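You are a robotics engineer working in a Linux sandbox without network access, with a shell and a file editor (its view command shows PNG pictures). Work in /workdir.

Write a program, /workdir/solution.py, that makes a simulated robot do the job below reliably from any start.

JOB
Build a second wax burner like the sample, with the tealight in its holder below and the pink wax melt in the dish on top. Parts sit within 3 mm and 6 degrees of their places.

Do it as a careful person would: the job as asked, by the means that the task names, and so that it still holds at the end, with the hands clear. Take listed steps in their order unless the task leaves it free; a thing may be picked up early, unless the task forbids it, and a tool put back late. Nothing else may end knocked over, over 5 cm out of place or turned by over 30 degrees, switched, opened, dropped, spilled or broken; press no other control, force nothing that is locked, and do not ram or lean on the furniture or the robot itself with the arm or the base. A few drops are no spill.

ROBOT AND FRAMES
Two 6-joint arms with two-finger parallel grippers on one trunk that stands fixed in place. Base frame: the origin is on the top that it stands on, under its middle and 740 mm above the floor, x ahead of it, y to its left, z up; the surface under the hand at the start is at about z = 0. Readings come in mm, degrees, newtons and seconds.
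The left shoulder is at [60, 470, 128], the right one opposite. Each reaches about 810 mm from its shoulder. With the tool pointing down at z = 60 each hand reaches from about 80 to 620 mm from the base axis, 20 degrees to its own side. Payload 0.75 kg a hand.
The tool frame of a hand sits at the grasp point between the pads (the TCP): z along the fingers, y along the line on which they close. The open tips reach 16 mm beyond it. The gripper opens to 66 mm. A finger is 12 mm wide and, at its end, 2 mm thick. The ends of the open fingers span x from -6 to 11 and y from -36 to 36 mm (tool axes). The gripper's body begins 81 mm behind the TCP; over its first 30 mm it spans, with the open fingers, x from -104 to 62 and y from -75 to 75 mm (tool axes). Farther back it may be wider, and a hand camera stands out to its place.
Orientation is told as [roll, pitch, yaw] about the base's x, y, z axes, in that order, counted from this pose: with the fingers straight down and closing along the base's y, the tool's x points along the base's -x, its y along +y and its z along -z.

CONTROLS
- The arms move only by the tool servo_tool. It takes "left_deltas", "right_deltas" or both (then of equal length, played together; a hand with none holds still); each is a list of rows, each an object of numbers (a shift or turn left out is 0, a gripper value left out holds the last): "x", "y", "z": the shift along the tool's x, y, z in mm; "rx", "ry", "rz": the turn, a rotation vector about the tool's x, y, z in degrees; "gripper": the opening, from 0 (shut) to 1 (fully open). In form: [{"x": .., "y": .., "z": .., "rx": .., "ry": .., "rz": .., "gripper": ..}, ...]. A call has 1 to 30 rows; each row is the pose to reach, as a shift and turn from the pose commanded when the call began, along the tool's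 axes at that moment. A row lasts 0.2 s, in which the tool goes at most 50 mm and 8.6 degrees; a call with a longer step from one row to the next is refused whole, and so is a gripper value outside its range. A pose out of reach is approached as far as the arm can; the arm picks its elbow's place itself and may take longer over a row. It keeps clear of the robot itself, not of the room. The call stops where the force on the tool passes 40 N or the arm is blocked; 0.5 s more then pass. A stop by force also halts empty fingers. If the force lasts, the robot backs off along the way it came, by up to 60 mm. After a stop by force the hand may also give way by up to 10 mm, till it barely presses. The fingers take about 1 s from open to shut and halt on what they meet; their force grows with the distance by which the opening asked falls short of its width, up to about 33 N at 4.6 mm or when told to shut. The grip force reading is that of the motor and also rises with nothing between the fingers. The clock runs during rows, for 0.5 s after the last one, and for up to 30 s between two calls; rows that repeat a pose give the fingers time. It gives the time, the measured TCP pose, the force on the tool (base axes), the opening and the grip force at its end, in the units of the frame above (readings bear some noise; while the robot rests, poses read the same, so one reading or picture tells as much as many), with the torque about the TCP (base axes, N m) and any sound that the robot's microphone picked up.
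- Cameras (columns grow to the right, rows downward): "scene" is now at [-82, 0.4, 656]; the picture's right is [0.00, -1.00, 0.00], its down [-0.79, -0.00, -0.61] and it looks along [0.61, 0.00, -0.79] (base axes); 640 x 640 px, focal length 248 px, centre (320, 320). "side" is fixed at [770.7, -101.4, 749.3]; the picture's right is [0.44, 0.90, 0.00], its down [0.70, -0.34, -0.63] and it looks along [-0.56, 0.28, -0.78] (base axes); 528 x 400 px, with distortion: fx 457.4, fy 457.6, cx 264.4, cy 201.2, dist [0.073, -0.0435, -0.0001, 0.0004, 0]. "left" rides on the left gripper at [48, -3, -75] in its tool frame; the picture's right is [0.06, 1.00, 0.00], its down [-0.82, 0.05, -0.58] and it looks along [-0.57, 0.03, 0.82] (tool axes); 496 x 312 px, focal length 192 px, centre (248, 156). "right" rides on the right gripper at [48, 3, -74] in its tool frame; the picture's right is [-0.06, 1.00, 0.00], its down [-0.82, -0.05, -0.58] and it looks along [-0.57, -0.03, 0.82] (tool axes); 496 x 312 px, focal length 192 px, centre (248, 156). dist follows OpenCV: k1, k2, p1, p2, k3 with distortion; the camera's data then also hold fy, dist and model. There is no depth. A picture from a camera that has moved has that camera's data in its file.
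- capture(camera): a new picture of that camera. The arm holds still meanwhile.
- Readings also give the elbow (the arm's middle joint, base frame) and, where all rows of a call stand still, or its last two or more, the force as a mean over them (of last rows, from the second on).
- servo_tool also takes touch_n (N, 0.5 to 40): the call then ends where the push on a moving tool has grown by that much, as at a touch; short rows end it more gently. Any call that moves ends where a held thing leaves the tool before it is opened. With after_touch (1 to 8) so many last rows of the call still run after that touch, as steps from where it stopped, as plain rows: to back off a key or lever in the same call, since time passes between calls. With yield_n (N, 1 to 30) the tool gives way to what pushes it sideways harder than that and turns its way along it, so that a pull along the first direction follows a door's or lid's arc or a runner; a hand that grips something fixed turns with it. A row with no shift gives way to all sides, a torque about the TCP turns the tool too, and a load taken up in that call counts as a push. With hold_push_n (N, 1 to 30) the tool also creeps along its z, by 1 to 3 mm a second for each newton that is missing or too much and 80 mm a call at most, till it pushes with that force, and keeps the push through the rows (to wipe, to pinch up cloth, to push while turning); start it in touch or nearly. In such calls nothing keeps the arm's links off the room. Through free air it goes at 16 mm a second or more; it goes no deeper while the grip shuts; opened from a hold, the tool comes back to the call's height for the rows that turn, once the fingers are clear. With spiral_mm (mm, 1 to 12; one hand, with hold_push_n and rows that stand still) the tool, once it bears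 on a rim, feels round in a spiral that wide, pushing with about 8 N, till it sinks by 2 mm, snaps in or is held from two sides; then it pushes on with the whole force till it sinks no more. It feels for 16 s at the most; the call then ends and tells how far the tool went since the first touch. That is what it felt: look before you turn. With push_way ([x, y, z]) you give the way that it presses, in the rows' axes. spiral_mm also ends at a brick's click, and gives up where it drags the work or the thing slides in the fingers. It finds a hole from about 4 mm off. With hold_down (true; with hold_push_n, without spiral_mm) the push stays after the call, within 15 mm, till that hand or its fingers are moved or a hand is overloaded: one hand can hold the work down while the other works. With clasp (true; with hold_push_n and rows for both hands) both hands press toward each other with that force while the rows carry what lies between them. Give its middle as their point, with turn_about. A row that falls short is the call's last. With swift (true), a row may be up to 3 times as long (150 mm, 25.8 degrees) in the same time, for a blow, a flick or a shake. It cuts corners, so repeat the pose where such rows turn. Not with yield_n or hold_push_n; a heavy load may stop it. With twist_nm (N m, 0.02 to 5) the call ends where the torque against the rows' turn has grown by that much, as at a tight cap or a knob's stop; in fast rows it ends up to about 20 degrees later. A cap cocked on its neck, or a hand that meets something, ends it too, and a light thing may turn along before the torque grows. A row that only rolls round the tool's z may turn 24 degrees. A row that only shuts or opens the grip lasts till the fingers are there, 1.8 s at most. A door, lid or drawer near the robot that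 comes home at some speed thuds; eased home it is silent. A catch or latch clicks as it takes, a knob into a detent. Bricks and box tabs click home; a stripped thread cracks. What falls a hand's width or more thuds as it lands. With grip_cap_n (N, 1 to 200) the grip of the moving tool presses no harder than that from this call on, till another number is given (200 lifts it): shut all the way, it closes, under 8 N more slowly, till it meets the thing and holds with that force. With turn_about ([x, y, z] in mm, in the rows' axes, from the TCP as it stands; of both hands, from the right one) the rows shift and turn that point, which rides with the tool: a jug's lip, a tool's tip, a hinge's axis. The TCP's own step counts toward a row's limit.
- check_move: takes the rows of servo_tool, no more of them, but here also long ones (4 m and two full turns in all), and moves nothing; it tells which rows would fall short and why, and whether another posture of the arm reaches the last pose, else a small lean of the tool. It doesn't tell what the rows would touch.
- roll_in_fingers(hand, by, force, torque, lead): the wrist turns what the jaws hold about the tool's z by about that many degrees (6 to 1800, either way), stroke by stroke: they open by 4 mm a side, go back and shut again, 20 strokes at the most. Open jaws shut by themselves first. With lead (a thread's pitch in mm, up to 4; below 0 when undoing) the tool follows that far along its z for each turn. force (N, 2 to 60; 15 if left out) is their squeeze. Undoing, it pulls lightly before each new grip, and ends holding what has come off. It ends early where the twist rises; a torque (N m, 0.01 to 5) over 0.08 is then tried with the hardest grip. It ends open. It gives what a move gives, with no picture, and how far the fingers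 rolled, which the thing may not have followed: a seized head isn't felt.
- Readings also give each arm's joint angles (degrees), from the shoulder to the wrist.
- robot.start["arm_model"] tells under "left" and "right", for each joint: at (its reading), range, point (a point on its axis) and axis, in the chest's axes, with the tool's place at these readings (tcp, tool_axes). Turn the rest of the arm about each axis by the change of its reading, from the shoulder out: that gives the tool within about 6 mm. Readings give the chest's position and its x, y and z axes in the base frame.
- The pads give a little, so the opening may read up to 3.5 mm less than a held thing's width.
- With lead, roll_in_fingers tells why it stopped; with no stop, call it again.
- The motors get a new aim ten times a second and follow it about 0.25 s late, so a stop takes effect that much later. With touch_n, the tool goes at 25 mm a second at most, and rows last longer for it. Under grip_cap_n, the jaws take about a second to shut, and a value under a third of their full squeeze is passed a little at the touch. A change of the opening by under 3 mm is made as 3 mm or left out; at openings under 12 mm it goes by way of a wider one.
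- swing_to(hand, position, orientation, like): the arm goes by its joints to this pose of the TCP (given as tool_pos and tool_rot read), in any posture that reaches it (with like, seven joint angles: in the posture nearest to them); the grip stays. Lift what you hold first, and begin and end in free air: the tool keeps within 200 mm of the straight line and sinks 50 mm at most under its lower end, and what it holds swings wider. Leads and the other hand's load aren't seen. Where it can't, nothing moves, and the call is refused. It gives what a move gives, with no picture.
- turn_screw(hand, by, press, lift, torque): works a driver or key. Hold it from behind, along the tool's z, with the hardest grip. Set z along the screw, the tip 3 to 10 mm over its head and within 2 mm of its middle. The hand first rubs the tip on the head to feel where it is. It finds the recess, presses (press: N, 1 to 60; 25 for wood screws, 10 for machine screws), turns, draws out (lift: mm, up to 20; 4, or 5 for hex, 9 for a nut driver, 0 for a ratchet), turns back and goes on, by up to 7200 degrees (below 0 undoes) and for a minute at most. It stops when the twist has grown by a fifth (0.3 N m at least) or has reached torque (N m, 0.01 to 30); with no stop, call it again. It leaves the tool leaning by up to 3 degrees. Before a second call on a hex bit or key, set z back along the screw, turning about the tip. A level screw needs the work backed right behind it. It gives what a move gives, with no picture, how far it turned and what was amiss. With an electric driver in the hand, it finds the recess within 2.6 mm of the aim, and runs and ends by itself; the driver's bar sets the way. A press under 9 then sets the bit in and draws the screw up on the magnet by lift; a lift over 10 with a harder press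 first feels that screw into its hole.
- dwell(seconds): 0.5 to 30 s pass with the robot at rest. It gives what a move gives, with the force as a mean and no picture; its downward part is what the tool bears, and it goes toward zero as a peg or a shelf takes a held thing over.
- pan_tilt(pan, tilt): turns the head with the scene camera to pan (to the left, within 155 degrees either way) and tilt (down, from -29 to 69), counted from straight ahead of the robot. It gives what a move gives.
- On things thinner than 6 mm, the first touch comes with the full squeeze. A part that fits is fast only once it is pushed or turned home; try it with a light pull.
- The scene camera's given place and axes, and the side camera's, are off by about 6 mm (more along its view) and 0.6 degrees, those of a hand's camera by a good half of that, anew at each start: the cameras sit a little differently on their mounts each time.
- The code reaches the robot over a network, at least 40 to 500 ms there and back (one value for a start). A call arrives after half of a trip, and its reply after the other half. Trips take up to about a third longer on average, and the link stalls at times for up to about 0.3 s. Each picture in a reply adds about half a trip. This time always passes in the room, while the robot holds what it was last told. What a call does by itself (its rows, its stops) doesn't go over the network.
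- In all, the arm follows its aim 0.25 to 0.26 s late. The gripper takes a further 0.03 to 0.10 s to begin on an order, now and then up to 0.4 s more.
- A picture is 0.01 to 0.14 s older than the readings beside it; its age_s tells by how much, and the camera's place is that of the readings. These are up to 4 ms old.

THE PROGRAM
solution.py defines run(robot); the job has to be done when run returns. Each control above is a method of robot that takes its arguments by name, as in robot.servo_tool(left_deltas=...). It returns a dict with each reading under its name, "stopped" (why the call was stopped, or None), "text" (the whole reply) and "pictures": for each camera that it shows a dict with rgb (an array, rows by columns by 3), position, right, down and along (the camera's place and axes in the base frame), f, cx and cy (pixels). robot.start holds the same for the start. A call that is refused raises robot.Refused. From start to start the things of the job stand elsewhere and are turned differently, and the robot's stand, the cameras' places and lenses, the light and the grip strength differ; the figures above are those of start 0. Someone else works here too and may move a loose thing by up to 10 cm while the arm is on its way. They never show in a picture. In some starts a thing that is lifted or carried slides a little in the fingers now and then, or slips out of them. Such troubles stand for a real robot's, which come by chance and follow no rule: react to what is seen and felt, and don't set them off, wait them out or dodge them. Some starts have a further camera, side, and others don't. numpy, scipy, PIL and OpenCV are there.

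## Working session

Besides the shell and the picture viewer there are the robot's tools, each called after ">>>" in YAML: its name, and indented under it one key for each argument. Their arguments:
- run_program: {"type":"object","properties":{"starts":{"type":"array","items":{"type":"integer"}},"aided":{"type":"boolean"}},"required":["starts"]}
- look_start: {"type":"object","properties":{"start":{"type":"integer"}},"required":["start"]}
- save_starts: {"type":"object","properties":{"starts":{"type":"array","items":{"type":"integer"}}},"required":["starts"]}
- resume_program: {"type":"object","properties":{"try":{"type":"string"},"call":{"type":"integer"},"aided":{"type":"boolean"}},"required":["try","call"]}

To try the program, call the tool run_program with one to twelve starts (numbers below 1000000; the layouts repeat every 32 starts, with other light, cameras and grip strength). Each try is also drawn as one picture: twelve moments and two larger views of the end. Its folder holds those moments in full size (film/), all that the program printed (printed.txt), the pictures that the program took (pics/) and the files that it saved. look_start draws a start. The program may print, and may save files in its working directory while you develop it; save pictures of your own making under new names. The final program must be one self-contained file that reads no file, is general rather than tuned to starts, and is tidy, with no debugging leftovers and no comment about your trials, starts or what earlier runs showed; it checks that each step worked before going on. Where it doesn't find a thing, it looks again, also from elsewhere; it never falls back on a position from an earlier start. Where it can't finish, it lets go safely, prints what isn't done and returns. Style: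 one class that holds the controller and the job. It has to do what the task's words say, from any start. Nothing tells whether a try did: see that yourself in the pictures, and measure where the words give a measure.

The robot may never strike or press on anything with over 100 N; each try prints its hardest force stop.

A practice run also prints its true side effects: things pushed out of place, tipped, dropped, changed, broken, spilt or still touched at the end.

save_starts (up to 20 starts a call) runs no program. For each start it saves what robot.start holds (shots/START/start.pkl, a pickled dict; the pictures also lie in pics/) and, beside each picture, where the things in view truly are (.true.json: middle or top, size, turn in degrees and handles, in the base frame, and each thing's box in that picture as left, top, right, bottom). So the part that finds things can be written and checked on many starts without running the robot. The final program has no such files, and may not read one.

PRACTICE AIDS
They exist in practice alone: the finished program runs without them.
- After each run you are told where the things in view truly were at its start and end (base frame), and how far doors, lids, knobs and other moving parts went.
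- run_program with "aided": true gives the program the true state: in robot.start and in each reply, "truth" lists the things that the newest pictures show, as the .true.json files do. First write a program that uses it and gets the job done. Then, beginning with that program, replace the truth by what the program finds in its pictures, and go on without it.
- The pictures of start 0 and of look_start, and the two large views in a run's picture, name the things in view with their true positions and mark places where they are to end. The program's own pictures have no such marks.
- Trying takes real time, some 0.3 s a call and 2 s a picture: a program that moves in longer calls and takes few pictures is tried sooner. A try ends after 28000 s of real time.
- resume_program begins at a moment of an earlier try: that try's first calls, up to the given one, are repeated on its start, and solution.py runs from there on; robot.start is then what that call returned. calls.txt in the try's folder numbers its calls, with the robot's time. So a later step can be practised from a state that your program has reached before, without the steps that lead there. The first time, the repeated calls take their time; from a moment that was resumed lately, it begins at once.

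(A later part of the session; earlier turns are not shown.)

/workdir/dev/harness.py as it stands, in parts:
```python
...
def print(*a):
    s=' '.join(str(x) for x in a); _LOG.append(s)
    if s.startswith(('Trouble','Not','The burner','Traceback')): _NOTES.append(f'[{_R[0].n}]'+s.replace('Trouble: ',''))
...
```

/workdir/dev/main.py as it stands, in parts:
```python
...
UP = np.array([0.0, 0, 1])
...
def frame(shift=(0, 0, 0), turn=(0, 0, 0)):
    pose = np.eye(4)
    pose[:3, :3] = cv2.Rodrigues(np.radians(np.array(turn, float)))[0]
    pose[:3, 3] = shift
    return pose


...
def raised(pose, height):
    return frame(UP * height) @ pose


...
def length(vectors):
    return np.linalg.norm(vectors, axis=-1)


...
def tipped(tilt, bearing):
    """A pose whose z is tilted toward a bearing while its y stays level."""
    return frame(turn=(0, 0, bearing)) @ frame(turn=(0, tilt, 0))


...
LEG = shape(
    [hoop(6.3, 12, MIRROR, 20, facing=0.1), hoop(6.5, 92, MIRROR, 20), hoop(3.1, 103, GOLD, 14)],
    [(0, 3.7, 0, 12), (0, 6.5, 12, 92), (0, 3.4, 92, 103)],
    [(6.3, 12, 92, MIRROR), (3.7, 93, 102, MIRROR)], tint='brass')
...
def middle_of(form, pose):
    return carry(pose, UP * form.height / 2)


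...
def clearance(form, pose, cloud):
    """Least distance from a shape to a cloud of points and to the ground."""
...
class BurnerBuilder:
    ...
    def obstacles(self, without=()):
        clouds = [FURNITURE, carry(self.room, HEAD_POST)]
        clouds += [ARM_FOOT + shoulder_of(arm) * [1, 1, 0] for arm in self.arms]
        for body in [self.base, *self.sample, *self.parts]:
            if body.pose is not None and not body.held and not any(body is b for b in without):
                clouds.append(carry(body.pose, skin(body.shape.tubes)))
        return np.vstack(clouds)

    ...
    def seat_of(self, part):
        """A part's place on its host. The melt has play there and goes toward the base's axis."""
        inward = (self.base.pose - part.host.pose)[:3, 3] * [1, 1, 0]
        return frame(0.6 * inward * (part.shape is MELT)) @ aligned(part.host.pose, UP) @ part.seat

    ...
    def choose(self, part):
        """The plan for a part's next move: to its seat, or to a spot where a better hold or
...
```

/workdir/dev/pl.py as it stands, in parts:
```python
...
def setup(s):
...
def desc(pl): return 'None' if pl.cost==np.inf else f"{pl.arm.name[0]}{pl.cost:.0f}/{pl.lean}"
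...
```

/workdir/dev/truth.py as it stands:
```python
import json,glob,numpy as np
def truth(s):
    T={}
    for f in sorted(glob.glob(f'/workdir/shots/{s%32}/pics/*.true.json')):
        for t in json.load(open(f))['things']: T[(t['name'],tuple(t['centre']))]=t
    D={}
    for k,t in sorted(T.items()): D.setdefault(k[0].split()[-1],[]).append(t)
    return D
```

```bash
cd /workdir && cat src/c_arm.py; for s in 34 38 49 88; do echo == $s; ls runs/019_start$s | head -20; done; cat dev/harness.py
```

```text
# ---------------------------------------------------------------- arms

JOINTS = [0, 1, 3, 4, 5, 6]
OPEN = 66.0
PAD = np.array([3.5, 0, 12])
EASY_POSTURE = (20, 90, 0, 70, 0)
JOINT_SLACK = np.array([0.33, 0.55, 0.4, 0.15, 0.15, 0.33])
SCATTER = np.array([0.07, 0.12, 0.22, 0.1, 0.2, 0.1])
# An arm's readings are off by a turn of each joint, a shift and turn of the room, a shift
# that rides with the tool, and a little play, which changes as the arm moves.
PLAY = np.array([0.7, 0.7, 0.7, 0.17, 0.17, 0.17])
ERROR_SPREAD = np.r_[0.8, 0.2, 0.35, 3.2, 1.9, 2.2, 10, 10, 2.5, 0.2, 0.2, 0.7, 2, 2, 3.5, PLAY]


def make_arm(name, start):
    model = start['arm_model'][name]
    root, home = frame(start['chest position']), frame(model['tcp'])
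    root[:3, :3] = Rotation.from_matrix(np.transpose(start['chest axes'])).as_matrix()
    home[:3, :3] = Rotation.from_matrix(np.transpose(model['tool_axes'])).as_matrix()
    zero, axes, pivots, limits = (np.array(model[key], float)[JOINTS]
                                  for key in ('at', 'axis', 'point', 'range'))
    limits += [2, -2]
    limits[2, 0] = 16
    return Record(name=name, root=root, home=home, zero=zero, axes=unit(axes), pivots=pivots,
                  limits=limits, joints=zero, order=zero, width=OPEN,
                  slack=np.c_[np.zeros(6), JOINT_SLACK],
                  slack_doubt=np.array([np.diag([0.5, 0.3 * s]) ** 2 for s in JOINT_SLACK]),
                  error=0 * ERROR_SPREAD, error_doubt=np.diag(ERROR_SPREAD ** 2), seen_at=zero,
                  mount=None, cast=None, calibrated=False, load=None, parked=False)


def chain(arm, joints):
    """The tool's pose as the motors would read it, and its Jacobian."""
    pose, axes, pivots = arm.root, np.zeros((6, 3)), np.zeros((6, 3))
    for index, (axis, pivot) in enumerate(zip(arm.axes, arm.pivots)):
        axes[index], pivots[index] = pose[:3, :3] @ axis, carry(pose, pivot)
        link = frame(turn=axis * (joints[index] - arm.zero[index]))
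        link[:3, 3] = pivot - link[:3, :3] @ pivot
        pose = pose @ link
    pose = pose @ arm.home
    return pose, np.c_[np.radians(np.cross(axes, pose[:3, 3] - pivots)), axes].T


def error_map(pose, jacobian):
    room = np.eye(6)
    room[:3, 3:] = np.radians(np.cross(pose[:3, 3], np.eye(3)))
    return np.hstack([jacobian, room, np.vstack([pose[:3, :3], np.zeros((3, 3))]), np.eye(6)])


def tool_at(arm, joints=None):
    """Where the tool truly is, by all that the pictures have told."""
    pose, jacobian = chain(arm, arm.joints if joints is None else joints)
    return nudge(pose, error_map(pose, jacobian) @ arm.error)


def shoulder_of(arm):
    return carry(arm.root, arm.pivots[1])


def shoulder_to_wrist(arm, tool):
    return carry(tool @ inverse(arm.home), arm.pivots[4]) - shoulder_of(arm)


def within_reach(arm, tool):
    longest = length(arm.pivots[[2, 4]] - arm.pivots[[1, 2]]).sum()
    return length(shoulder_to_wrist(arm, tool)) < longest + 25


def solve(arm, target, seed=None, as_read=False):
    """The joint angles that bring the tool to target, or None."""
    if not within_reach(arm, target):
        return None
    if seed is None:
        out = shoulder_to_wrist(arm, target) @ arm.root[:3, :3]
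        seed = np.r_[np.degrees(np.arctan2(out[1], out[0])) * arm.axes[0, 2], EASY_POSTURE]
        pose = chain(arm, seed)[0]
        roll = gap(pose, aligned(target, pose[:3, 2]))[3:] @ pose[:3, 2]
        seed[5] = roll * np.sign(arm.axes[5] @ arm.home[:3, 2])
    joints = np.array(seed)
    for _ in range(16):
        pose, jacobian = chain(arm, joints)
        miss = gap(pose if as_read else nudge(pose, error_map(pose, jacobian) @ arm.error), target)
        if np.abs(miss).max() < 0.01:
            return joints
        step = np.linalg.lstsq(jacobian, miss, rcond=1e-4)[0]
        joints = joints + step * min(1, 25 / np.abs(step).max())
        if not as_read:
            joints = np.clip(joints, *arm.limits.T)
    return None


def strain(arm, joints):
    """A cost that grows toward a stretched elbow and a wrist bent or rolled far."""
    if joints is None or joints[2] < 30 or joints[4] > arm.limits[4, 1] - 4 or abs(joints[5]) > 160:
        return np.inf
    return (0.7 * max(55 - joints[2], 0) + max(joints[4] - 112, 0) + 0.5 * max(30 - joints[4], 0)
            + 0.08 * abs(joints[5]) + 0.1 * abs(joints[3]))


def backed(tool, distance):
    return tool @ frame((0, 0, -distance))


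def hand_clearance(tool, width, cloud):
    """Least distance from the hand to a cloud of points."""
    x, y, z = carry(inverse(tool), cloud[length(cloud - carry(tool, (0, 0, -90))) < 190]).T
    y, up = np.abs(y), 16 - z
    out = y - width / 2
    solids = [(-up, -out, 0.89 * (out - 2.5 - 0.5 * up), x - 10 - 0.2 * up,
               0.93 * (-4 - 0.38 * up - x), out - 42),
              (45 - up, -out, out - 42, x - 22, -30 - x),
              (97 - up, up - 140, np.abs(x) - 33, y - 76),
              (97 - up, up - 165, x, -105 - x, y - 26),
              (79 - up, up - 135, 30 - x, x - 64, y - 17),
              (97 - up, np.hypot(x, y) - 52)]
    return min(np.max(sides, 0).min(initial=99) for sides in solids)


def hand_corners(tool, width):
    half = width / 2 + 2
    corners = [(-2, half, 16), (9, half, 17), (22, half + 40, -29), (-30, half + 40, -29),
               (70, 20, -58), (38, 82, -76), (-38, 82, -76), (-111, 30, -76)]
    return carry(tool, np.vstack([corners, np.multiply(corners, [1, -1, 1])]))


def skin(tubes, spacing=6):
    """Points on the walls and tops of tubes."""
    points = [np.zeros((0, 3))]
    for inner, outer, bottom, top in tubes:
        hoops = [(outer, z) for z in np.arange(top, bottom, -spacing)]
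        hoops += [(radius, top) for radius in np.arange(inner, outer, 1.5 * spacing)]
        points += [spokes(int(6.3 * r / spacing) + 1) * r + UP * z for r, z in hoops]
    return np.vstack(points)


def slab(centre, half):
    low, high = np.subtract(centre[:2], half), np.add(centre[:2], half)
    return np.array([(*spot, centre[2]) for spot in product(
        *(np.linspace(a, b, int((b - a) / 6) + 2) for a, b in zip(low, high)))])


SIGN = ((228, -42, 29), (45, 10))
FURNITURE = np.vstack([RIM[:, :3], *(slab(*block) for block in (*FITTINGS[:4], SIGN))])
HEAD_POST = skin([(0, 50, 0, 45), (0, 24, 45, 420)], 10)
ARM_FOOT = skin([(0, 115, 0, 25), (0, 65, 25, 170)], 10)


== 34
L011.jpg
L013.jpg
L015.jpg
L017.jpg
L019.jpg
L022.jpg
L024.jpg
L027.jpg
L029.jpg
L034.jpg
L041.jpg
L043.jpg
L045.jpg
L048.jpg
L051.jpg
L053.jpg
L055.jpg
L058.jpg
L060.jpg
L063.jpg
== 38
L011.jpg
L013.jpg
L020.jpg
L022.jpg
L026.jpg
L028.jpg
L031.jpg
L033.jpg
L037.jpg
L041.jpg
L043.jpg
L048.jpg
L050.jpg
L055.jpg
L057.jpg
L059.jpg
L062.jpg
L066.jpg
L071.jpg
L073.jpg
== 49
L011.jpg
L013.jpg
L015.jpg
L019.jpg
L021.jpg
L024.jpg
L026.jpg
L030.jpg
L034.jpg
L038.jpg
L040.jpg
L045.jpg
L047.jpg
L049.jpg
L051.jpg
L053.jpg
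L056.jpg
L063.jpg
L065.jpg
L067.jpg
== 88
L011.jpg
L013.jpg
L015.jpg
L018.jpg
L020.jpg
L022.jpg
L025.jpg
L028.jpg
L031.jpg
L035.jpg
L037.jpg
L042.jpg
L044.jpg
L046.jpg
L050.jpg
L054.jpg
L058.jpg
L060.jpg
L063.jpg
L065.jpg

import pickle, time, traceback, sys, builtins
np.set_printoptions(precision=1,suppress=True,linewidth=220)
_LOG=[]; _NOTES=[]
def print(*a):
    s=' '.join(str(x) for x in a); _LOG.append(s)
    if s.startswith(('Trouble','Not','The burner','Traceback')): _NOTES.append(f'[{_R[0].n}]'+s.replace('Trouble: ',''))
_R=[None]
def _p6(T):
    z=T[:3,2]; return f'{T[:3,3]} ax({np.degrees(np.arcsin(np.clip(z[0],-1,1))):.1f},{np.degrees(np.arcsin(np.clip(z[1],-1,1))):.1f}) yaw {np.degrees(np.arctan2(T[1,0],T[0,0])):.1f}'
class _Rob:
    def __init__(s,r): s.r=r; s.start=r.start; s.Refused=r.Refused; s.n=0; s.last=r.start; s.log=[]; s.truth=None; _R[0]=s; s.first=r.start.get('truth')
    def __getattr__(s,k):
        def f(**a):
            try: o=getattr(s.r,k)(**a)
            finally: s.n+=1
            if k!='capture': s.last=o
            else: s.truth=o.get('truth')
            if o.get('stopped') or 'heard' in o.get('text','') or 'sound' in o.get('text',''): print('   !!',s.n,o.get('stopped'),[l for l in o['text'].split('\n') if 'heard' in l or 'sound' in l])
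            s.log.append((k,a,{x:y for x,y in o.items() if x!='pictures'}))
            return o
        return f
_TN={'holder':'tealight holder','tealight':'white tealight','leg':'brass leg','ring':'burner ring','dish':'melt dish','melt':'pink wax melt','base':'burner base'}
class Dev(BurnerBuilder):
    def __init__(s,robot):
        s.dump=[]; s.cur=None; s.K=None; super().__init__(_Rob(robot))
    def tr(s,name,near=None):
        T=s.robot.truth
        if not T: return None
        for t in T:
            if t['name']=='teal kit board': s.K=inverse(frame((*t['centre'][:2],0),(0,0,t['yaw'])))
        if s.K is None: return None
        c=[(carry(s.K,t['centre']),t.get('tilt')) for t in T if t['name']==_TN[name.split()[0]]]
        return min(c,key=lambda x:length(x[0]-near) if near is not None else 0) if c else None
    def picture(s,c):
        s.pic=super().picture(c); return s.pic
    def look(s,arm,*a,**k):
        t0=tool_at(arm); before=[copy(b) for b in s.scenery(arm)[0]]
        v=super().look(arm,*a,**k); B,S=s.scenery(arm)
        who=sys._getframe(1).f_code.co_name
        e=gap(chain(arm,arm.joints)[0],v.tool)
        print(f'  [{s.robot.n}] look {arm.name} {who} tool {v.tool[:3,3]} w {arm.width} corr {gap(t0,v.tool)} err {e} hits {v.hits}/{v.samples}', ' '.join(f'{b.name}:{b.match:.2f}/{b.seen}' for b in B if b.seen>15 and b.name not in('sample','board','rack')))
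        c=s.cur
        if c is not None and c.pose is not None and c.host is not None and c.host.pose is not None and not c.host.held and (not c.held or c is arm.load):
            P=pose_in(v,c); mid=carry(P,(0,0,{'tealight':11.5}.get(c.name,c.shape.height/2))); t=s.tr(c.name,mid); b=s.tr('base')
            print(f'        {c.name}', 'held '+_p6(DOWN@c.pose) if c.held else '', 'at',_p6(P),'seat miss',gap(s.snapped(c,P,s.seat_of(c)),P),'' if t is None else f'TRUE-est {t[0]-mid} tilt {t[1]}'+(f' base {b[0]-carry(s.base.pose,(0,0,9))}' if b else ''))
        im=overlay(v,B,S); cv2.putText(im,f'{s.robot.n} {who}',(4,610),0,.8,(0,255,255),2); cv2.imwrite(f'L{s.robot.n:03d}.jpg',im,[1,85])
        w=copy(v); w.rgb=None; w.tints=None; w.masked=None
        s.dump.append((s.robot.n,arm.name,who,w,t0,[(b.name,b.pose,b.spread,b.held,b.built) for b in before],[(b.name,b.pose,b.spread,b.held,b.built) for b in B]))
        return v
    def search(s,v,p,*a,**k):
        r=super().search(v,p,*a,**k); t=s.tr(p.name,p.pose[:3,3] if r else None)
        print('  search',p.name,r,_p6(p.pose) if r else '',f'{p.match:.2f}/{p.seen}','' if t is None else f'TRUE {t[0]} tilt {t[1]}'); return r
    def survey(s):
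        super().survey(); print('kit',_p6(inverse(s.room)))
    def calibrate(s,arm):
        print('== calibrate',arm.name,s.robot.n); super().calibrate(arm); print('  mount',arm.name,arm.mount[:3,3])
    def choose(s,p):
        t=time.time(); pl=super().choose(p)
        print(f'  plan {p.name}',pl.cost<np.inf and f'{pl.arm.name} cost {pl.cost:.0f} q {solve(pl.arm,pl.tool)} lean {pl.lean}','spot',None if pl.spot is None else pl.spot[:3,3],f'{time.time()-t:.1f}s'); return pl
    def head(s,what,p):
        s.cur=p; print(f'== {p.name} {what}',s.robot.n,s.robot.last['time'])
    def pick(s,plan,p): s.head('pick',p); super().pick(plan,p)
    def put(s,arm): s.head('put',arm.load); super().put(arm)
    def sight(s,p): s.head('sight',p); super().sight(p)
    def find(s,p): s.head('find',p); super().find(p)
    def judge(s,arm,p,*a,**k):
        r=super().judge(arm,p,*a,**k); print('  judged',p.name,'built' if p.built else 'loose'); return r
    def follow(s,arm,path,*a,**k):
        try: super().follow(arm,path,*a,**k)
        finally:
            if VERBOSE: print(f'  [{s.robot.n}] {sys._getframe(1).f_code.co_name}<{sys._getframe(2).f_code.co_name} n={len(path)} miss',gap(tool_at(arm,path[-1]),tool_at(arm)),'F',np.array(s.robot.last[arm.name+'_ft_force']),'w',arm.width)
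    def grip(s,arm,w,*a,**k):
        super().grip(arm,w,*a,**k); print(f'  [{s.robot.n}] grip {w:.0f} -> {arm.width} force',s.robot.last[arm.name+'_grip_force'])
    def advance(s):
        if s.robot.n>MAXCALLS: raise KeyboardInterrupt('too long')
        return super().advance()
VERBOSE=True; MAXCALLS=520
def run(robot):
    d=Dev(robot); t=time.process_time()
    try: d.run()
    except BaseException: print(traceback.format_exc())
    print('calls',d.robot.n,'time',d.robot.last['time'],'cpu',round(time.process_time()-t))
    open('log.txt','w').write('\n'.join(_LOG)+'\n')
    pickle.dump((d.dump,d.robot.log,d.room),open('dump.pkl','wb'))
    builtins.print((' | '.join(_NOTES))[-700:],_LOG[-1])
```

```bash
cd /workdir && for s in 34 38 49 88; do echo == $s; grep -nE "Trouble|plan |search leg|Not done|judged" runs/019_start$s/log.txt | cut -c1-190; grep -iE "leg" runs/019_start$s/printed.txt | head -8 | cut -c1-250; done; ls runs/019_start34 | grep -v '^L'
```

```text
== 34
22:  plan holder left cost 1 q [43.  43.9 59.8 -2.8 79.7 -6.4] lean 0 spot None 0.0s
55:  judged holder built
70:  plan tealight right cost 54 q [ 49.4  46.1  60.  -25.6  58.3  57.6] lean 42 spot None 1.3s
77:Trouble: the tealight is not where it was
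82:  plan tealight left cost 43 q [44.6 58.2 39.6 -2.2 53.3 -5.1] lean 32 spot None 0.9s
116:  judged tealight loose
117:  plan tealight left cost 28 q [45.3 21.3 93.9 -1.  70.  24.1] lean -22 spot None 0.4s
152:  judged tealight built
153:  plan leg 1 left cost 13 q [ 36.4   0.1 113.6  -3.3  69.6   2.2] lean 0 spot None 0.2s
170:Trouble: INJECT leg 1 at [115.  69.  63.]
174:Trouble: the leg 1 slipped out of the fingers
178:  search leg 1 True [ 39.8 -23.1  15.5] ax(25.3,64.7) yaw -25.3 0.80/92 TRUE [63. 25. 16.] tilt 90
179:  plan leg 1 False spot None 0.7s
180:  plan leg 2 left cost 13 q [ 31.7   7.2 104.4  -3.   71.5  -2.5] lean 0 spot None 0.1s
219:  search leg 2 True [-37.7  15.4  15. ] ax(-0.0,0.0) yaw -1.8 1.00/95 TRUE [-38.  15.  67.] tilt 0
220:  judged leg 2 built
221:  plan leg 1 False spot None 0.6s
222:  plan leg 3 left cost 3 q [28.3 16.2 95.9 -3.  70.8 -5.9] lean 0 spot None 0.0s
259:  search leg 3 True [34.  13.6 15. ] ax(-0.0,0.0) yaw -1.4 0.96/95 TRUE [63. 26. 15.] tilt 90
260:  judged leg 3 built
261:  plan leg 1 False spot None 0.6s
263:Not done: leg 1, ring, dish, melt
[46]the tealight is not where it was | [103]INJECT leg 1 at [115.  69.  63.] | [107]the leg 1 slipped out of the fingers | [162]Not done: leg 1, ring, dish, melt calls 162 time 311.6 cpu 31
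== 38
23:  plan holder left cost 25 q [47.4 51.  48.6 -0.4 58.4  1. ] lean 22 spot None 0.7s
32:  plan holder left cost 19 q [49.1 47.3 56.  -2.1 53.2  3.5] lean 22 spot None 0.8s
82:  judged holder built
88:  plan tealight left cost 16 q [ 75.2  47.6  55.1 -10.1  67.3  47. ] lean 12 spot None 0.9s
126:  judged tealight built
127:  plan leg 1 left cost 13 q [ 37.4  -0.  113.6  -1.7  64.8   6.8] lean 0 spot None 0.5s
147:Trouble: INJECT leg 1 at [114.  69.  49.]
151:Trouble: the leg 1 slipped out of the fingers
155:  search leg 1 True [ 39.5 -24.7  15.5] ax(27.1,62.9) yaw -27.1 0.92/98 TRUE [64.6 23.1 16. ] tilt 90
156:  plan leg 1 False spot None 0.7s
157:  plan leg 2 left cost 13 q [ 32.6   7.1 104.3  -1.2  66.9   1.8] lean 0 spot None 0.2s
198:  search leg 2 True [-36.4  17.1  15. ] ax(0.0,0.0) yaw -0.7 1.00/96 TRUE [-36.3  16.4  67. ] tilt 0
199:  judged leg 2 built
200:  plan leg 1 False spot None 0.7s
201:  plan leg 3 left cost 2 q [29.1 16.2 95.9 -1.4 66.1 -1.7] lean 0 spot None 0.0s
234:  search leg 3 True [35.6 16.7 15. ] ax(0.0,0.0) yaw -0.2 0.99/94 TRUE [64.6 23.1 16. ] tilt 90
235:  judged leg 3 built
236:  plan leg 1 False spot None 1.0s
238:Not done: leg 1, ring, dish, melt
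[96]INJECT leg 1 at [114.  69.  49.] | [100]the leg 1 slipped out of the fingers | [153]Not done: leg 1, ring, dish, melt calls 153 time 236.6 cpu 23
== 49
23:  plan holder left cost 8 q [42.1 41.5 64.5  0.7 65.9 -5.5] lean 12 spot None 0.4s
69:  judged holder built
76:  plan tealight left cost 20 q [50.2 48.1 53.9 -8.  60.7 20.8] lean 22 spot None 0.8s
93:Trouble: INJECT tealight at [-139.  -64.   51.]
97:Trouble: the tealight slipped out of the fingers
102:  plan tealight left cost 19 q [50.4 47.7 54.7 -8.3 60.3 21.2] lean 22 spot None 1.0s
137:  judged tealight built
138:  plan leg 1 left cost 12 q [ 34.2   6.9 104.4  -0.8  72.6   2. ] lean 0 spot None 0.2s
173:  search leg 1 True [ 0.7 79.7 15. ] ax(-0.0,0.0) yaw -0.5 0.88/96 TRUE [-0.5 79.2 67. ] tilt 0
174:  judged leg 1 built
175:  plan leg 2 left cost 12 q [31.1 14.1 94.4 -1.4 74.8 -0.8] lean 0 spot None 0.1s
193:Trouble: INJECT leg 2 at [99. 16. 68.]
197:Trouble: the leg 2 slipped out of the fingers
201:  search leg 2 False  0.79/82 TRUE [112.7 -34.2  65. ] tilt 0
203:  search leg 2 True [ 10.  -18.3  33.8] ax(66.0,24.0) yaw -153.8 0.93/88 TRUE [ 48.4 -18.7  16. ] tilt 90
208:  search leg 2 True [  0.9 -40.4  15.5] ax(65.7,24.3) yaw 114.3 0.83/98 TRUE [ 48.4 -18.7  16. ] tilt 90
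209:  plan leg 2 False spot None 0.6s
210:  plan leg 3 left cost 2 q [28.1 23.8 83.8 -1.3 75.9 -3.7] lean 0 spot None 0.0s
242:  search leg 3 True [36.2 16.6 15. ] ax(-0.0,0.0) yaw -0.1 0.91/95 TRUE [ 48.4 -18.7  16. ] tilt 90
243:  judged leg 3 built
244:  plan leg 2 False spot None 0.7s
246:Not done: leg 2, ring, dish, melt
[57]INJECT tealight at [-139.  -64.   51.] | [61]the tealight slipped out of the fingers | [121]INJECT leg 2 at [99. 16. 68.] | [125]the leg 2 slipped out of the fingers | [154]Not done: leg 2, ring, dish, melt calls 154 time 270.0 cpu 27
== 88
22:  plan holder left cost 1 q [ 45.6  -0.5 133.7   1.   45.8  -1.2] lean 0 spot None 0.0s
29:Trouble: the holder lies otherwise than was thought
30:  plan holder left cost 17 q [ 38.3  -9.9 146.1 -16.4  42.3 -86. ] lean -12 spot None 0.3s
68:  judged holder built
76:  plan tealight left cost 34 q [49.8 51.1 51.3 -1.3 44.6  4. ] lean 32 spot None 1.4s
124:  judged tealight built
125:  plan leg 1 left cost 12 q [ 33.9   3.4 109.2   0.8  66.6   2.2] lean 0 spot None 0.2s
160:  search leg 1 True [ 0.9 80.4 15. ] ax(-0.0,0.0) yaw -0.5 0.95/96 TRUE [ 0.2 80.1 67. ] tilt 0
161:  judged leg 1 built
162:  plan leg 2 left cost 13 q [29.8 10.5 99.7  0.7 68.5 -1.8] lean 0 spot None 0.1s
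181:Trouble: INJECT leg 2 at [113.  19.  60.]
185:Trouble: the leg 2 slipped out of the fingers
189:  search leg 2 True [ 43.5 -15.7  95.7] ax(34.4,12.3) yaw -157.8 0.88/86 TRUE [ 65.6 -14.7  23. ] tilt 102
190:  plan leg 2 left cost 27 q [ 42.7  14.5  99.6 -19.7  56.4   5.9] lean 42 spot None 1.3s
195:  search leg 2 True [ 21.4 -43.6  11.7] ax(57.8,31.1) yaw 33.4 0.87/98 TRUE [ 65.6 -14.7  23. ] tilt 102
197:Trouble: the leg 2 lies otherwise than was thought
198:  plan leg 2 False spot None 1.0s
199:  plan leg 3 left cost 2 q [26.7 19.7 90.5  0.7 68.3 -5. ] lean 0 spot None 0.0s
231:  search leg 3 True [36.3 16.7 15. ] ax(0.0,0.0) yaw 0.1 0.96/95 TRUE [ 65.6 -14.7  23. ] tilt 102
232:  judged leg 3 built
233:  plan leg 2 False spot None 0.8s
235:Not done: leg 2, ring, dish, melt
[16]the holder lies otherwise than was thought | [113]INJECT leg 2 at [113.  19.  60.] | [117]the leg 2 slipped out of the fingers | [122]the leg 2 lies otherwise than was thought | [144]Not done: leg 2, ring, dish, melt calls 144 time 226.8 cpu 26
calls.txt
dump.pkl
film
film.png
log.txt
pics
printed.txt
solution.py
```

```bash
cd /workdir && cat src/a_shapes.py
```

```text
"""Builds a wax burner like the sample on the kit board.

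The head camera finds the board and the loose parts. The hand cameras fit the edges of
known shapes, which tells where the hand truly is, where each part lies and how it sits
in the fingers. Poses are 4 x 4 matrices in the board's frame (origin on the table under
its middle, x toward the sample, z up). Units are mm, degrees and newtons.
"""
from copy import copy
from itertools import chain as chained, product
from types import SimpleNamespace as Record

import cv2
import numpy as np
from scipy.spatial.transform import Rotation

UP = np.array([0.0, 0, 1])
DOWN = np.diag([-1.0, 1, -1, 1])


# ---------------------------------------------------------------- poses

def frame(shift=(0, 0, 0), turn=(0, 0, 0)):
    pose = np.eye(4)
    pose[:3, :3] = cv2.Rodrigues(np.radians(np.array(turn, float)))[0]
    pose[:3, 3] = shift
    return pose


def inverse(pose):
    return np.linalg.inv(pose)


def carry(pose, points):
    return np.asarray(points) @ pose[:3, :3].T + pose[:3, 3]


def nudge(pose, step):
    """The pose shifted by step[:3] and turned about its own origin by step[3:]."""
    moved = frame(turn=step[3:]) @ pose
    moved[:3, 3] = pose[:3, 3] + step[:3]
    return moved


def raised(pose, height):
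    return frame(UP * height) @ pose


def gap(start, end):
    """The step that nudges start onto end."""
    turn = Rotation.from_matrix(end[:3, :3] @ start[:3, :3].T).as_rotvec(degrees=True)
    return np.r_[end[:3, 3] - start[:3, 3], turn]


def length(vectors):
    return np.linalg.norm(vectors, axis=-1)


def unit(vectors):
    return vectors / np.maximum(length(vectors), 1e-9)[..., None]


def angle_between(a, b):
    return np.degrees(np.arccos(np.clip(unit(a) @ unit(b), -1, 1)))


def aligned(pose, axis):
    """The pose turned the shortest way so that its z lies along axis."""
    turn = unit(np.cross(pose[:3, 2], axis)) * angle_between(pose[:3, 2], axis)
    return nudge(pose, np.r_[0, 0, 0, turn])


def tipped(tilt, bearing):
    """A pose whose z is tilted toward a bearing while its y stays level."""
    return frame(turn=(0, 0, bearing)) @ frame(turn=(0, tilt, 0))


def tilt_of(pose):
    return angle_between(pose[:3, 2], UP)


def spokes(count):
    angles = (np.arange(count) + 0.5) * 2 * np.pi / count
    return np.c_[np.cos(angles), np.sin(angles), np.zeros(count)]


def ramp(value, zero, one):
    return np.clip((value - zero) / (one - zero), 0, 1)


# ---------------------------------------------------------------- shapes

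# A cue is a mix of red, green and blue that is higher on a surface than beside it.
# Any change of colour will do for a surface that mirrors.
MIRROR = (0, 0, 0)
TEAL, WOOD, GOLD = (-1, 0.5, 0.5), (1, -0.2, -0.2), (1, 0.7, -0.7)
WHITE, BRIGHT, DARK = (0.2, 0.5, 1), (1, 1, 1), (-1, -1, -1)


def edge_rows(points, along, outward, cue, facing=-1):
    """Edge samples: point, direction, way off the surface, cue, least turn to the eye."""
    rows = np.zeros((len(points), 13))
    rows[:, :3], rows[:, 3:6], rows[:, 6:9] = points, along, outward
    rows[:, 9:12], rows[:, 12] = unit(np.array(cue, float)), facing
    return rows


def hoop(radius, height, cue, count, outward=1, facing=-1, centre=(0, 0)):
    radial = spokes(count)
    points = radial * radius + [*centre, height]
    return edge_rows(points, np.cross(UP, radial), radial * outward, cue, facing)


def scallop(radius, height, facing=-1):
    """A rim with twelve lobes."""
    radial, phase = spokes(72), spokes(6)[np.arange(72) % 6]
    along = unit(np.cross(UP, radial) + 0.37 * phase[:, 1:2] * radial)
    points = radial * radius * (1 - 0.031 * phase[:, :1]) + UP * height
    return edge_rows(points, along, np.cross(along, UP), MIRROR, facing)


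def stroke(start, end, outward, cue, count):
    start, end = np.array(start, float), np.array(end, float)
    points = start + np.outer((np.arange(count) + 0.5) / count, end - start)
    return edge_rows(points, unit(end - start), outward, cue)


def rectangle(centre, half, cue, spacing):
    rows = []
    for side, (across, along) in product((-1, 1), (np.eye(3)[:2], np.eye(3)[1::-1])):
        middle, reach = centre + side * across * (across[:2] @ half), along * (along[:2] @ half)
        rows.append(stroke(middle - reach, middle + reach, side * across, cue,
                           int(2 * length(reach) / spacing)))
    return np.vstack(rows)


def shape(edges=(), tubes=(), flanks=(), swell=0.2, spin=0, tint=None, face=None, pitch=None):
    """Tubes (inner and outer radius, bottom, top) give the solid; flanks are cylinders
    (radius, bottom, top, cue) whose outline shows. Swell is by how much its edges may
    seem to lie outside or inside, spin by how much it may be turned otherwise than thought.
    Tint is its colour between the two radii of face. Pitch is the turn after which it looks
    the same again (None: any)."""
    return Record(edges=np.vstack([np.zeros((0, 13)), *edges]), tubes=tubes, flanks=flanks,
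                  radius=max((tube[1] for tube in tubes), default=0),
                  height=max((tube[3] for tube in tubes), default=0),
                  swell=swell, spin=spin, tint=tint, face=face, pitch=pitch)


def unlike_turns(form):
    """A few turns about its axis that cover all the ways in which a shape may look."""
    return [UP * form.pitch * step / 4 for step in range(4)] if form.pitch else [UP * 0]


def holes(radius, height):
    return [hoop(radius, height, BRIGHT, 14, -1, centre=hole) for hole in HOLES]


# The kit's design: the board, where it is laid out for each part, and the holes for the legs.
BOARD_HALF, BOARD_TOP = np.array([300.0, 105]), 9.0
BASE_AT, RING_AT, SAMPLE_AT = (0, 38, 9), (-142, 35, 18), (228, 40, 9)
LEGS_AT = [(112, y, 14) for y in (-35, 15, 65)]
HOLES = [(42 * np.cos(a), 42 * np.sin(a)) for a in np.radians([90, 210, 330])]

# What is fixed on the board, as middle of the top and half sizes: the rack, the ring's
# three rails and the label.
FITTINGS = [((112, 15, 26.2), (13, 68)), ((-178.5, 5, 18), (3, 23)), ((-105.5, 5, 18), (3, 23)),
            ((-142, 73.3, 18), (16, 3)), ((-233, -92, 9), (56, 8))]

RIM = rectangle(UP * BOARD_TOP, BOARD_HALF, TEAL, 5)
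BOARD = shape([RIM, *(rectangle(*fitting, WOOD, 4) for fitting in FITTINGS)], swell=0)
BASE = shape(
    [hoop(55.8, 18, WOOD, 100), hoop(25.7, 18, BRIGHT, 40, -1), *holes(4.85, 17.7)],
    [(0, 56, 0, 13), (24.6, 56, 13, 18)], swell=0.1, tint='wood', face=(8, 52), pitch=120)
RING = shape(
    [hoop(54.9, 9.6, MIRROR, 100), hoop(26.8, 8.7, MIRROR, 50, -1), *holes(5.7, 10)],
    [(26.3, 55, 0, 10)], tint='wood', face=(30, 52), pitch=120)
LEG = shape(
    [hoop(6.3, 12, MIRROR, 20, facing=0.1), hoop(6.5, 92, MIRROR, 20), hoop(3.1, 103, GOLD, 14)],
    [(0, 3.7, 0, 12), (0, 6.5, 12, 92), (0, 3.4, 92, 103)],
    [(6.3, 12, 92, MIRROR), (3.7, 93, 102, MIRROR)], tint='brass')
HOLDER = shape(
    [hoop(24, 16.9, MIRROR, 60), hoop(20.85, 17.7, MIRROR, 50, -1),
     hoop(24, 0.6, MIRROR, 60, facing=0.08)],
    [(0, 24, 0, 4), (20.3, 24, 4, 17.8)], tint='gold', face=(0, 23))
TEALIGHT = shape(
    [hoop(19.1, 15.9, WHITE, 60), hoop(19, 0, MIRROR, 40, facing=0.25)],
    [(0, 19, 0, 16)], [(19, 0, 16, MIRROR)], swell=0.35, tint='white', face=(0, 17))
DISH = shape(
    [hoop(28.9, 25.9, WHITE, 70), hoop(25.6, 25.9, WHITE, 50, -1)],
    [(0, 25.5, 0, 4), (22, 25.5, 4, 10), (25, 29, 10, 26)], tint='white', face=(0, 28))
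MELT = shape(
    [scallop(19.25, 18), scallop(16.75, 0, 0.2)],
    [(0, 16.6, 0, 12), (0, 19.2, 12, 18)], spin=9, tint='pink', face=(0, 17), pitch=30)

# One finger's outline in the tool frame, y counted outward from its pad: the far and
# near corners of the tip, two points up the outer side, and one up the inner side.
FINGER = np.array([(-1.1, 0, 16.1), (8.7, 0.36, 17), (14.7, 14.7, -14), (15.5, 24, -24),
                   (-32.6, 8.7, -70)])


def finger_outline(width, side):
    return (FINGER + [0, width / 2, 0]) * [1, side, 1]


def fingers(width):
    rows = []
    for side in (-1, 1):
        far, near, outer, _, inner = finger_outline(width, side)
        rows += [stroke(far, near, (0, -side, 1), DARK, 7)[1:-1],
                 stroke(near, outer, (1, 0, 1), DARK, 24)[2:],
                 stroke(far, inner, (0, -side, 0), DARK, 36)[2:25]]
    return shape(rows, swell=0)


def thing(name, form, pose, spread=None):
    """Something in the scene. Spread is the doubt about its pose (None: it is fixed).
    While it is held, its pose is counted from the tool. What is built in moves as one."""
    return Record(name=name, shape=form, pose=pose, spread=spread, held=False, built=False,
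                  match=0.0, seen=0, swell=0.0)


def outline(form, eye):
    """A shape's edge samples as seen from eye, which is given in the shape's own frame."""
    rows = [form.edges]
    distance = max(length(eye[:2]), 1e-6)
    bearing = np.arctan2(eye[1], eye[0])
    for (radius, bottom, top, cue), side in product(form.flanks, (-1, 1)):
        if distance > 2 * radius:
            angle = bearing + side * np.arccos(radius / distance)
            outward = np.array([np.cos(angle), np.sin(angle), 0])
            rows.append(stroke(outward * radius + UP * bottom, outward * radius + UP * top,
                               outward, cue, int((top - bottom) / 3)))
    return np.vstack(rows)


def hidden(form, pose, points, eye, margin):
    """Which of the points the shape, grown by margin, hides from eye."""
    start, eye = carry(inverse(pose), points), carry(inverse(pose), eye)
    way = unit(eye - start)
    far = length(eye - start)
    climb = np.where(np.abs(way[:, 2]) < 1e-6, 1e-6, way[:, 2])
    nearest = -(start[:, :2] * way[:, :2]).sum(1) / np.maximum((way[:, :2] ** 2).sum(1), 1e-9)
    covered = np.zeros(len(points), bool)
    for inner, outer, bottom, top in form.tubes:
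        ends = np.sort((np.array([[bottom], [top]]) - start[:, 2]) / climb, 0)
        enter, leave = np.maximum(ends[0], 3.0), np.minimum(ends[1], far)
        spots = np.stack([enter, leave, np.clip(nearest, enter, leave)])
        radii = length(start[:, :2] + spots[..., None] * way[:, :2])
        covered |= (enter < leave) & (radii[2] < outer + margin) & (radii.max(0) > inner - margin)
    return covered


def board_edge(point):
    """How far a point lies outside the board (below 0: inside), and the way outward."""
    beyond = np.abs(point[:2]) - BOARD_HALF
    way = np.maximum(beyond, 0) if beyond.max() > 0 else np.eye(2)[beyond.argmax()]
    return beyond @ unit(way), np.r_[unit(way) * np.sign(point[:2]), 0]


def middle_of(form, pose):
    return carry(pose, UP * form.height / 2)


def rested(form, pose):
    """The pose of a loose part that stands flat, lies on its side, or leans from the board
    down to the table."""
    tilt, ground = tilt_of(pose), ground_under(middle_of(form, pose))
    if tilt < 7:
        return raised(aligned(pose, UP), ground - pose[2, 3])
    if abs(tilt - 90) < 3:
        return raised(aligned(pose, pose[:3, 2] * [1, 1, 0]), ground + form.radius - pose[2, 3])
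    return raised(pose, form.tubes[0][1] * np.sin(np.radians(tilt)) - pose[2, 3])


def misfit(form, pose):
    """By how much a part at rest in this pose would miss the board's edge or cut into it."""
    beyond, foot = board_edge(pose[:3, 3])[0], form.tubes[0][1]
    if tilt_of(pose) > 7:
        return abs(pose[2, 3] + beyond * np.tan(np.radians(tilt_of(pose))) - BOARD_TOP)
    return max(beyond if pose[2, 3] > BOARD_TOP / 2 else foot - beyond, 0)


def clearance(form, pose, cloud):
    """Least distance from a shape to a cloud of points and to the ground."""
    points = carry(inverse(pose), cloud)
    radial, height, least = length(points[:, :2]), points[:, 2], 99
    for inner, outer, bottom, top in form.tubes:
        sides = [radial - outer, (inner or -99) - radial, bottom - height, height - top]
        rims = carry(pose, np.vstack([spokes(18) * outer + UP * end for end in (bottom, top)]))
        least = min(least, np.max(sides, 0).min(initial=99), height_over_ground(rims))
    return least


def unrest(form, pose, cloud):
    """By how much a part in this pose cuts into things, hovers, or is free to topple."""
    middle, hinge = frame(middle_of(form, pose)), unit(np.cross(UP, pose[:3, 2]))
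    rocked = [middle @ frame(turn=hinge * side) @ inverse(middle) @ pose for side in (-6, 6)]
    return (max(-clearance(form, pose, cloud) - 2, 0)
            + max(*(clearance(form, pose, cloud) - 1 for pose in rocked), 0))


def come_to_rest(form, turn, eye, point, cloud):
    """The pose, turned so, with its middle as far along the ray through point as it can be
    while it sinks from above without cutting into anything."""
    way = (point - eye) / (eye[2] - point[2])
    cloud = cloud[length(np.cross(cloud - eye, unit(way))) < form.radius + form.height / 2 + 10]
    sunk = max(eye[2] - 190, 45)
    while True:
        pose = frame(eye + way * sunk) @ turn @ frame(-UP * form.height / 2)
        room = clearance(form, pose, cloud)
        if room < 0.4:
            return pose
        sunk += room / length(way)


def ground_under(points, margin=0):
    return BOARD_TOP * (np.abs(points[..., :2]) < BOARD_HALF + margin).all(-1)


def height_over_ground(points, margin=0):
    return (points[:, 2] - ground_under(points, margin)).min()
```

```bash
cd /workdir/dev && cat pl.py; cat ed.py; cat ../build.sh
```

```text
from lib import *
from truth import truth
def setup(s):
    st=pickle.load(open(f'/workdir/shots/{s}/start.pkl','rb')); b=BurnerBuilder(Fake(st))
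    T=truth(s); bd=(T.get('board') or T['base'])[0]; K=frame((*bd['centre'][:2],0),(0,0,bd['yaw']))@frame((0,0 if 'board' in T else -38,0))
    b.room=inverse(K)
    for a in b.arms: a.root=b.room@a.root
    b.overview=b.head_view(st['pictures']['scene'],b.room)
    for p in b.parts:
        if p.name in('holder','tealight','dish','melt'):
            t=T.get(p.name,[None])[0]
            if t is None: continue
            c=carry(b.room,t['centre']); out=board_edge(c)[1]; a=np.radians(t['tilt']); ax=UP*np.cos(a)+out*np.sin(a)
            p.pose=aligned(frame(c-ax*t['size'][2]/2),ax); p.sighted=True; p.tilt=t['tilt']
    return b
def desc(pl): return 'None' if pl.cost==np.inf else f"{pl.arm.name[0]}{pl.cost:.0f}/{pl.lean}"
def one(s):
    b=setup(s); out=[]; t=time.time()
    for p in b.parts:
        if p.pose is None: out.append(p.name+' ?'); p.pose=b.seat_of(p); continue
        txt=p.name[:3]+(f'^{p.tilt}' if getattr(p,'tilt',0) else '')
        for k in range(3):
            pl=b.choose(p); spot=pl.spot; txt+=' '+desc(pl)
            if spot is None or pl.cost==np.inf: break
            txt+=f'>{spot[0,3]:.0f},{spot[1,3]:.0f}'; p.pose=spot
        p.pose=b.seat_of(p); p.built=True; out.append(txt)
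    return f'{s} '+' | '.join(out)+f' {time.time()-t:.0f}s'
if __name__=='__main__':
    from multiprocessing import Pool
    for r in Pool(2).imap(one,[int(a) for a in sys.argv[1:]] or range(32)): print(r,flush=True)
def sub(f,*pairs):
    p='/workdir/'+f; s=open(p).read()
    for a,b in zip(pairs[::2],pairs[1::2]):
        assert s.count(a)==1,(s.count(a),a)
        s=s.replace(a,b)
    open(p,'w').write(s)
def between(f,a,b,new):
    p='/workdir/'+f; s=open(p).read(); assert s.count(a)==1,(s.count(a),a); i=s.index(a); j=s.index(b,i+1) if b else len(s)
    open(p,'w').write(s[:i]+new+s[j:])
#!/bin/bash
cd /workdir
cat src/a_shapes.py src/b_vision.py src/c_arm.py src/d_job.py src/e_job.py > dev/main.py
if [ "$1" = final ]; then cp dev/main.py solution.py; else cat dev/main.py dev/show.py dev/harness.py $1 > solution.py; fi
python3 -m py_compile solution.py && wc -l solution.py
```

View /workdir/runs/019_start38/film.png

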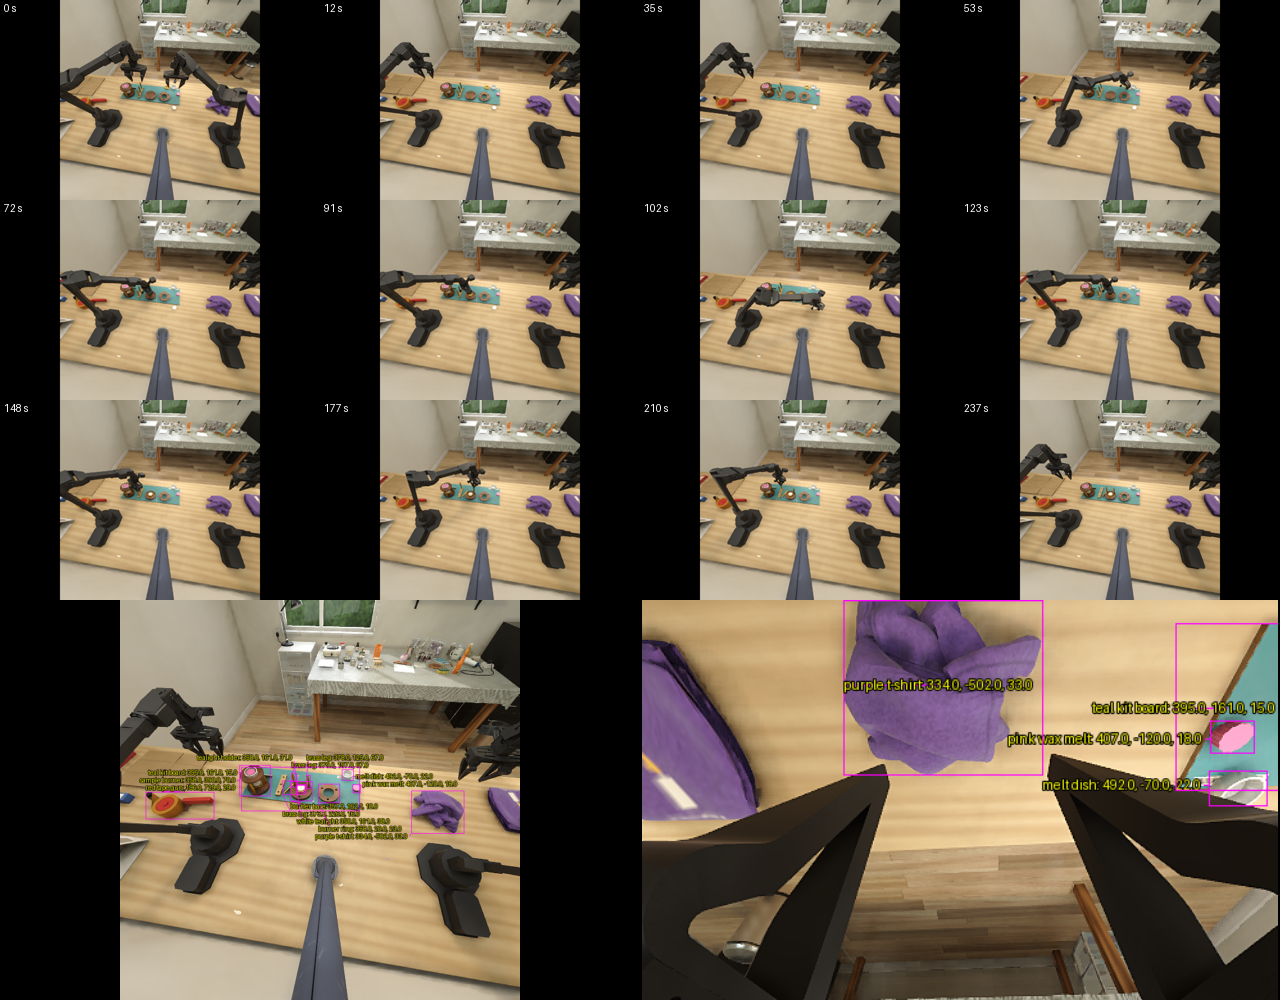

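```bash
cd /workdir/dev && cat > lg.py <<'EOF'
from pl import *
def cases(s,n=3):
    rng=np.random.default_rng(s)
    for _ in range(n):
        b=setup(s); k=rng.integers(3)
        for p in b.parts[:2+k]: p.pose=b.seat_of(p); p.built=True
        leg=b.parts[2+k]; cloud=b.obstacles([leg])
        while 1:
            c=np.array([rng.uniform(30,95),rng.uniform(-60,95),15.5]); br=rng.uniform(0,360)
            P=frame(c)@tipped(90,br)@frame(-UP*51.5)
            if -0.3<clearance(LEG,raised(P,0.01),cloud)+0.0 and clearance(LEG,raised(P,3),cloud)>0.3 and length(c[:2]-[0,38])>56: break
        leg.pose=P; yield b,leg,k,c,br
def go(s):
    out=[]
    for b,leg,k,c,br in cases(s):
        txt=f'{s} k{k} {c[:2].round()} {br:.0f}:'; t=time.time(); ok=False
        for i in range(3):
            pl=b.choose(leg); txt+=' '+desc(pl)
            if pl.cost==np.inf: break
            if pl.spot is None: ok=True; break
            txt+=f'>{middle_of(LEG,pl.spot).round()}'; leg.pose=pl.spot
        out.append((ok,txt+f' {time.time()-t:.0f}s'))
    return out
if __name__=='__main__':
    from multiprocessing import Pool
    R=sum(Pool(2).map(go,range(32)),[])
    for ok,t in R:
        if not ok or '-v' in sys.argv: print(t)
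    print(sum(ok for ok,_ in R),len(R))
EOF
time python3 lg.py -v | tail -100
```

```text
0 k2 [ 48. -54.] 6: None 1s
0 k1 [ 83. -60.] 309: l74/62 0s
0 k1 [ 32. -41.] 241: None 1s
1 k1 [79. 23.] 119: None 1s
1 k1 [62. 92.] 346: None 1s
1 k0 [ 65. -17.] 58: l80/62 0s
2 k2 [ 67. -37.] 156: None 1s
2 k0 [74.  6.] 228: None 1s
2 k2 [74.  1.] 67: l69/62 0s
3 k2 [ 49. -60.] 350: l73/-52 0s
3 k0 [68. 13.] 278: None 1s
3 k1 [76. -2.] 33: None 1s
4 k2 [81. 93.] 133: l59/52 1s
4 k2 [93. 84.] 64: l71/-52 0s
4 k1 [63. 89.] 126: l69/52 1s
5 k2 [83. 20.] 103: None 1s
5 k2 [ 33. -52.] 360: l70/-52 0s
5 k0 [88. 71.] 141: None 1s
6 k1 [94. 38.] 243: None 1s
6 k1 [94. 68.] 283: l64/52 0s
6 k0 [ 71. -41.] 67: l82/62 0s
7 k2 [88. 60.] 81: r89/52 0s
7 k1 [95. 63.] 224: None 1s
7 k1 [ 44. -35.] 221: l82/-52 0s
8 k2 [ 94. -11.] 284: None 1s
8 k0 [ 54. -43.] 172: None 1s
8 k2 [ 47. -31.] 70: None 1s
9 k1 [77. 82.] 310: l65/52 0s
9 k2 [ 90. -56.] 157: None 1s
9 k2 [94. 62.] 114: l84/52 0s
10 k2 [ 63. -39.] 248: None 1s
10 k2 [84. -8.] 207: None 1s
10 k2 [ 78. -38.] 326: None 1s
11 k0 [ 86. -40.] 168: l66/-52 0s
11 k0 [ 58. -37.] 242: l65/62 0s
11 k0 [ 89. -26.] 12: l78/-52 0s
12 k1 [ 92. -31.] 65: None 1s
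12 k0 [ 53. -24.] 241: l84/62 0s
12 k1 [ 65. -43.] 93: l78/62 0s
13 k2 [86. 66.] 94: l70/52 0s
13 k2 [94. 23.] 265: None 1s
13 k1 [ 38. -25.] 198: None 1s
14 k0 [72. 25.] 274: None 1s
14 k2 [ 79. -50.] 233: None 1s
14 k2 [72. 91.] 108: l49/52 1s
15 k2 [83. -7.] 16: None 1s
15 k2 [ 67. -37.] 259: l79/62 0s
15 k1 [60. 91.] 281: l49/52 1s
16 k1 [ 70. -57.] 315: l77/52 0s
16 k1 [ 86. -53.] 289: l62/52 0s
16 k0 [ 75. -36.] 249: l61/62 0s
17 k2 [ 42. -34.] 166: l77/62 0s
17 k2 [83.  2.] 73: l111/62 0s
17 k0 [ 67. -23.] 237: None 1s
18 k2 [ 77. -16.] 30: l96/62 0s
18 k1 [93. 27.] 232: None 1s
18 k2 [78. 81.] 320: l94/62 0s
19 k1 [ 90. -18.] 22: l90/-52 0s
19 k1 [58.  8.] 233: None 1s
19 k1 [60. 88.] 133: l75/52 0s
20 k2 [ 60. -41.] 188: None 1s
20 k0 [ 57. -49.] 36: l50/62 0s
20 k1 [75. 10.] 230: None 1s
21 k0 [71. 92.] 152: l71/62 1s
21 k2 [ 59. -60.] 94: l60/62 0s
21 k2 [ 55. -29.] 61: l61/62 0s
22 k2 [ 43. -46.] 235: None 1s
22 k1 [60. 93.] 307: l57/52 1s
22 k0 [ 55. -31.] 24: None 1s
23 k0 [ 72. -40.] 41: l54/62 0s
23 k2 [72. 72.] 73: l84/-42 0s
23 k0 [ 53. -50.] 164: l85/-52 0s
24 k1 [77. -2.] 20: None 1s
24 k0 [82. 18.] 75: None 1s
24 k2 [ 83. -12.] 120: None 1s
25 k1 [ 30. -30.] 357: None 1s
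25 k0 [ 81. -41.] 81: None 1s
25 k0 [90. -5.] 283: None 1s
26 k2 [ 45. -50.] 257: l55/62 0s
26 k1 [83. 25.] 228: None 1s
26 k2 [ 66. -33.] 182: None 1s
27 k0 [ 79. -18.] 284: None 1s
27 k2 [ 93. -58.] 157: None 1s
27 k0 [ 88. -54.] 308: r81/52 0s
28 k1 [92. 23.] 283: None 1s
28 k2 [78. 14.] 106: None 1s
28 k0 [94. 80.] 346: l85/-52 0s
29 k2 [ 38. -57.] 142: l67/-52 0s
29 k0 [ 55. -56.] 86: l63/62 0s
29 k0 [70. 92.] 310: l48/52 1s
30 k0 [ 58. -46.] 213: None 1s
30 k0 [81. 74.] 118: l67/52 1s
30 k2 [72. 80.] 141: None 1s
31 k1 [71. 32.] 238: None 1s
31 k2 [95. 30.] 51: None 1s
31 k2 [ 51. -54.] 161: l77/-52 0s
48 96
real	0m46.624s
user	1m30.781s
sys	0m0.508s
```

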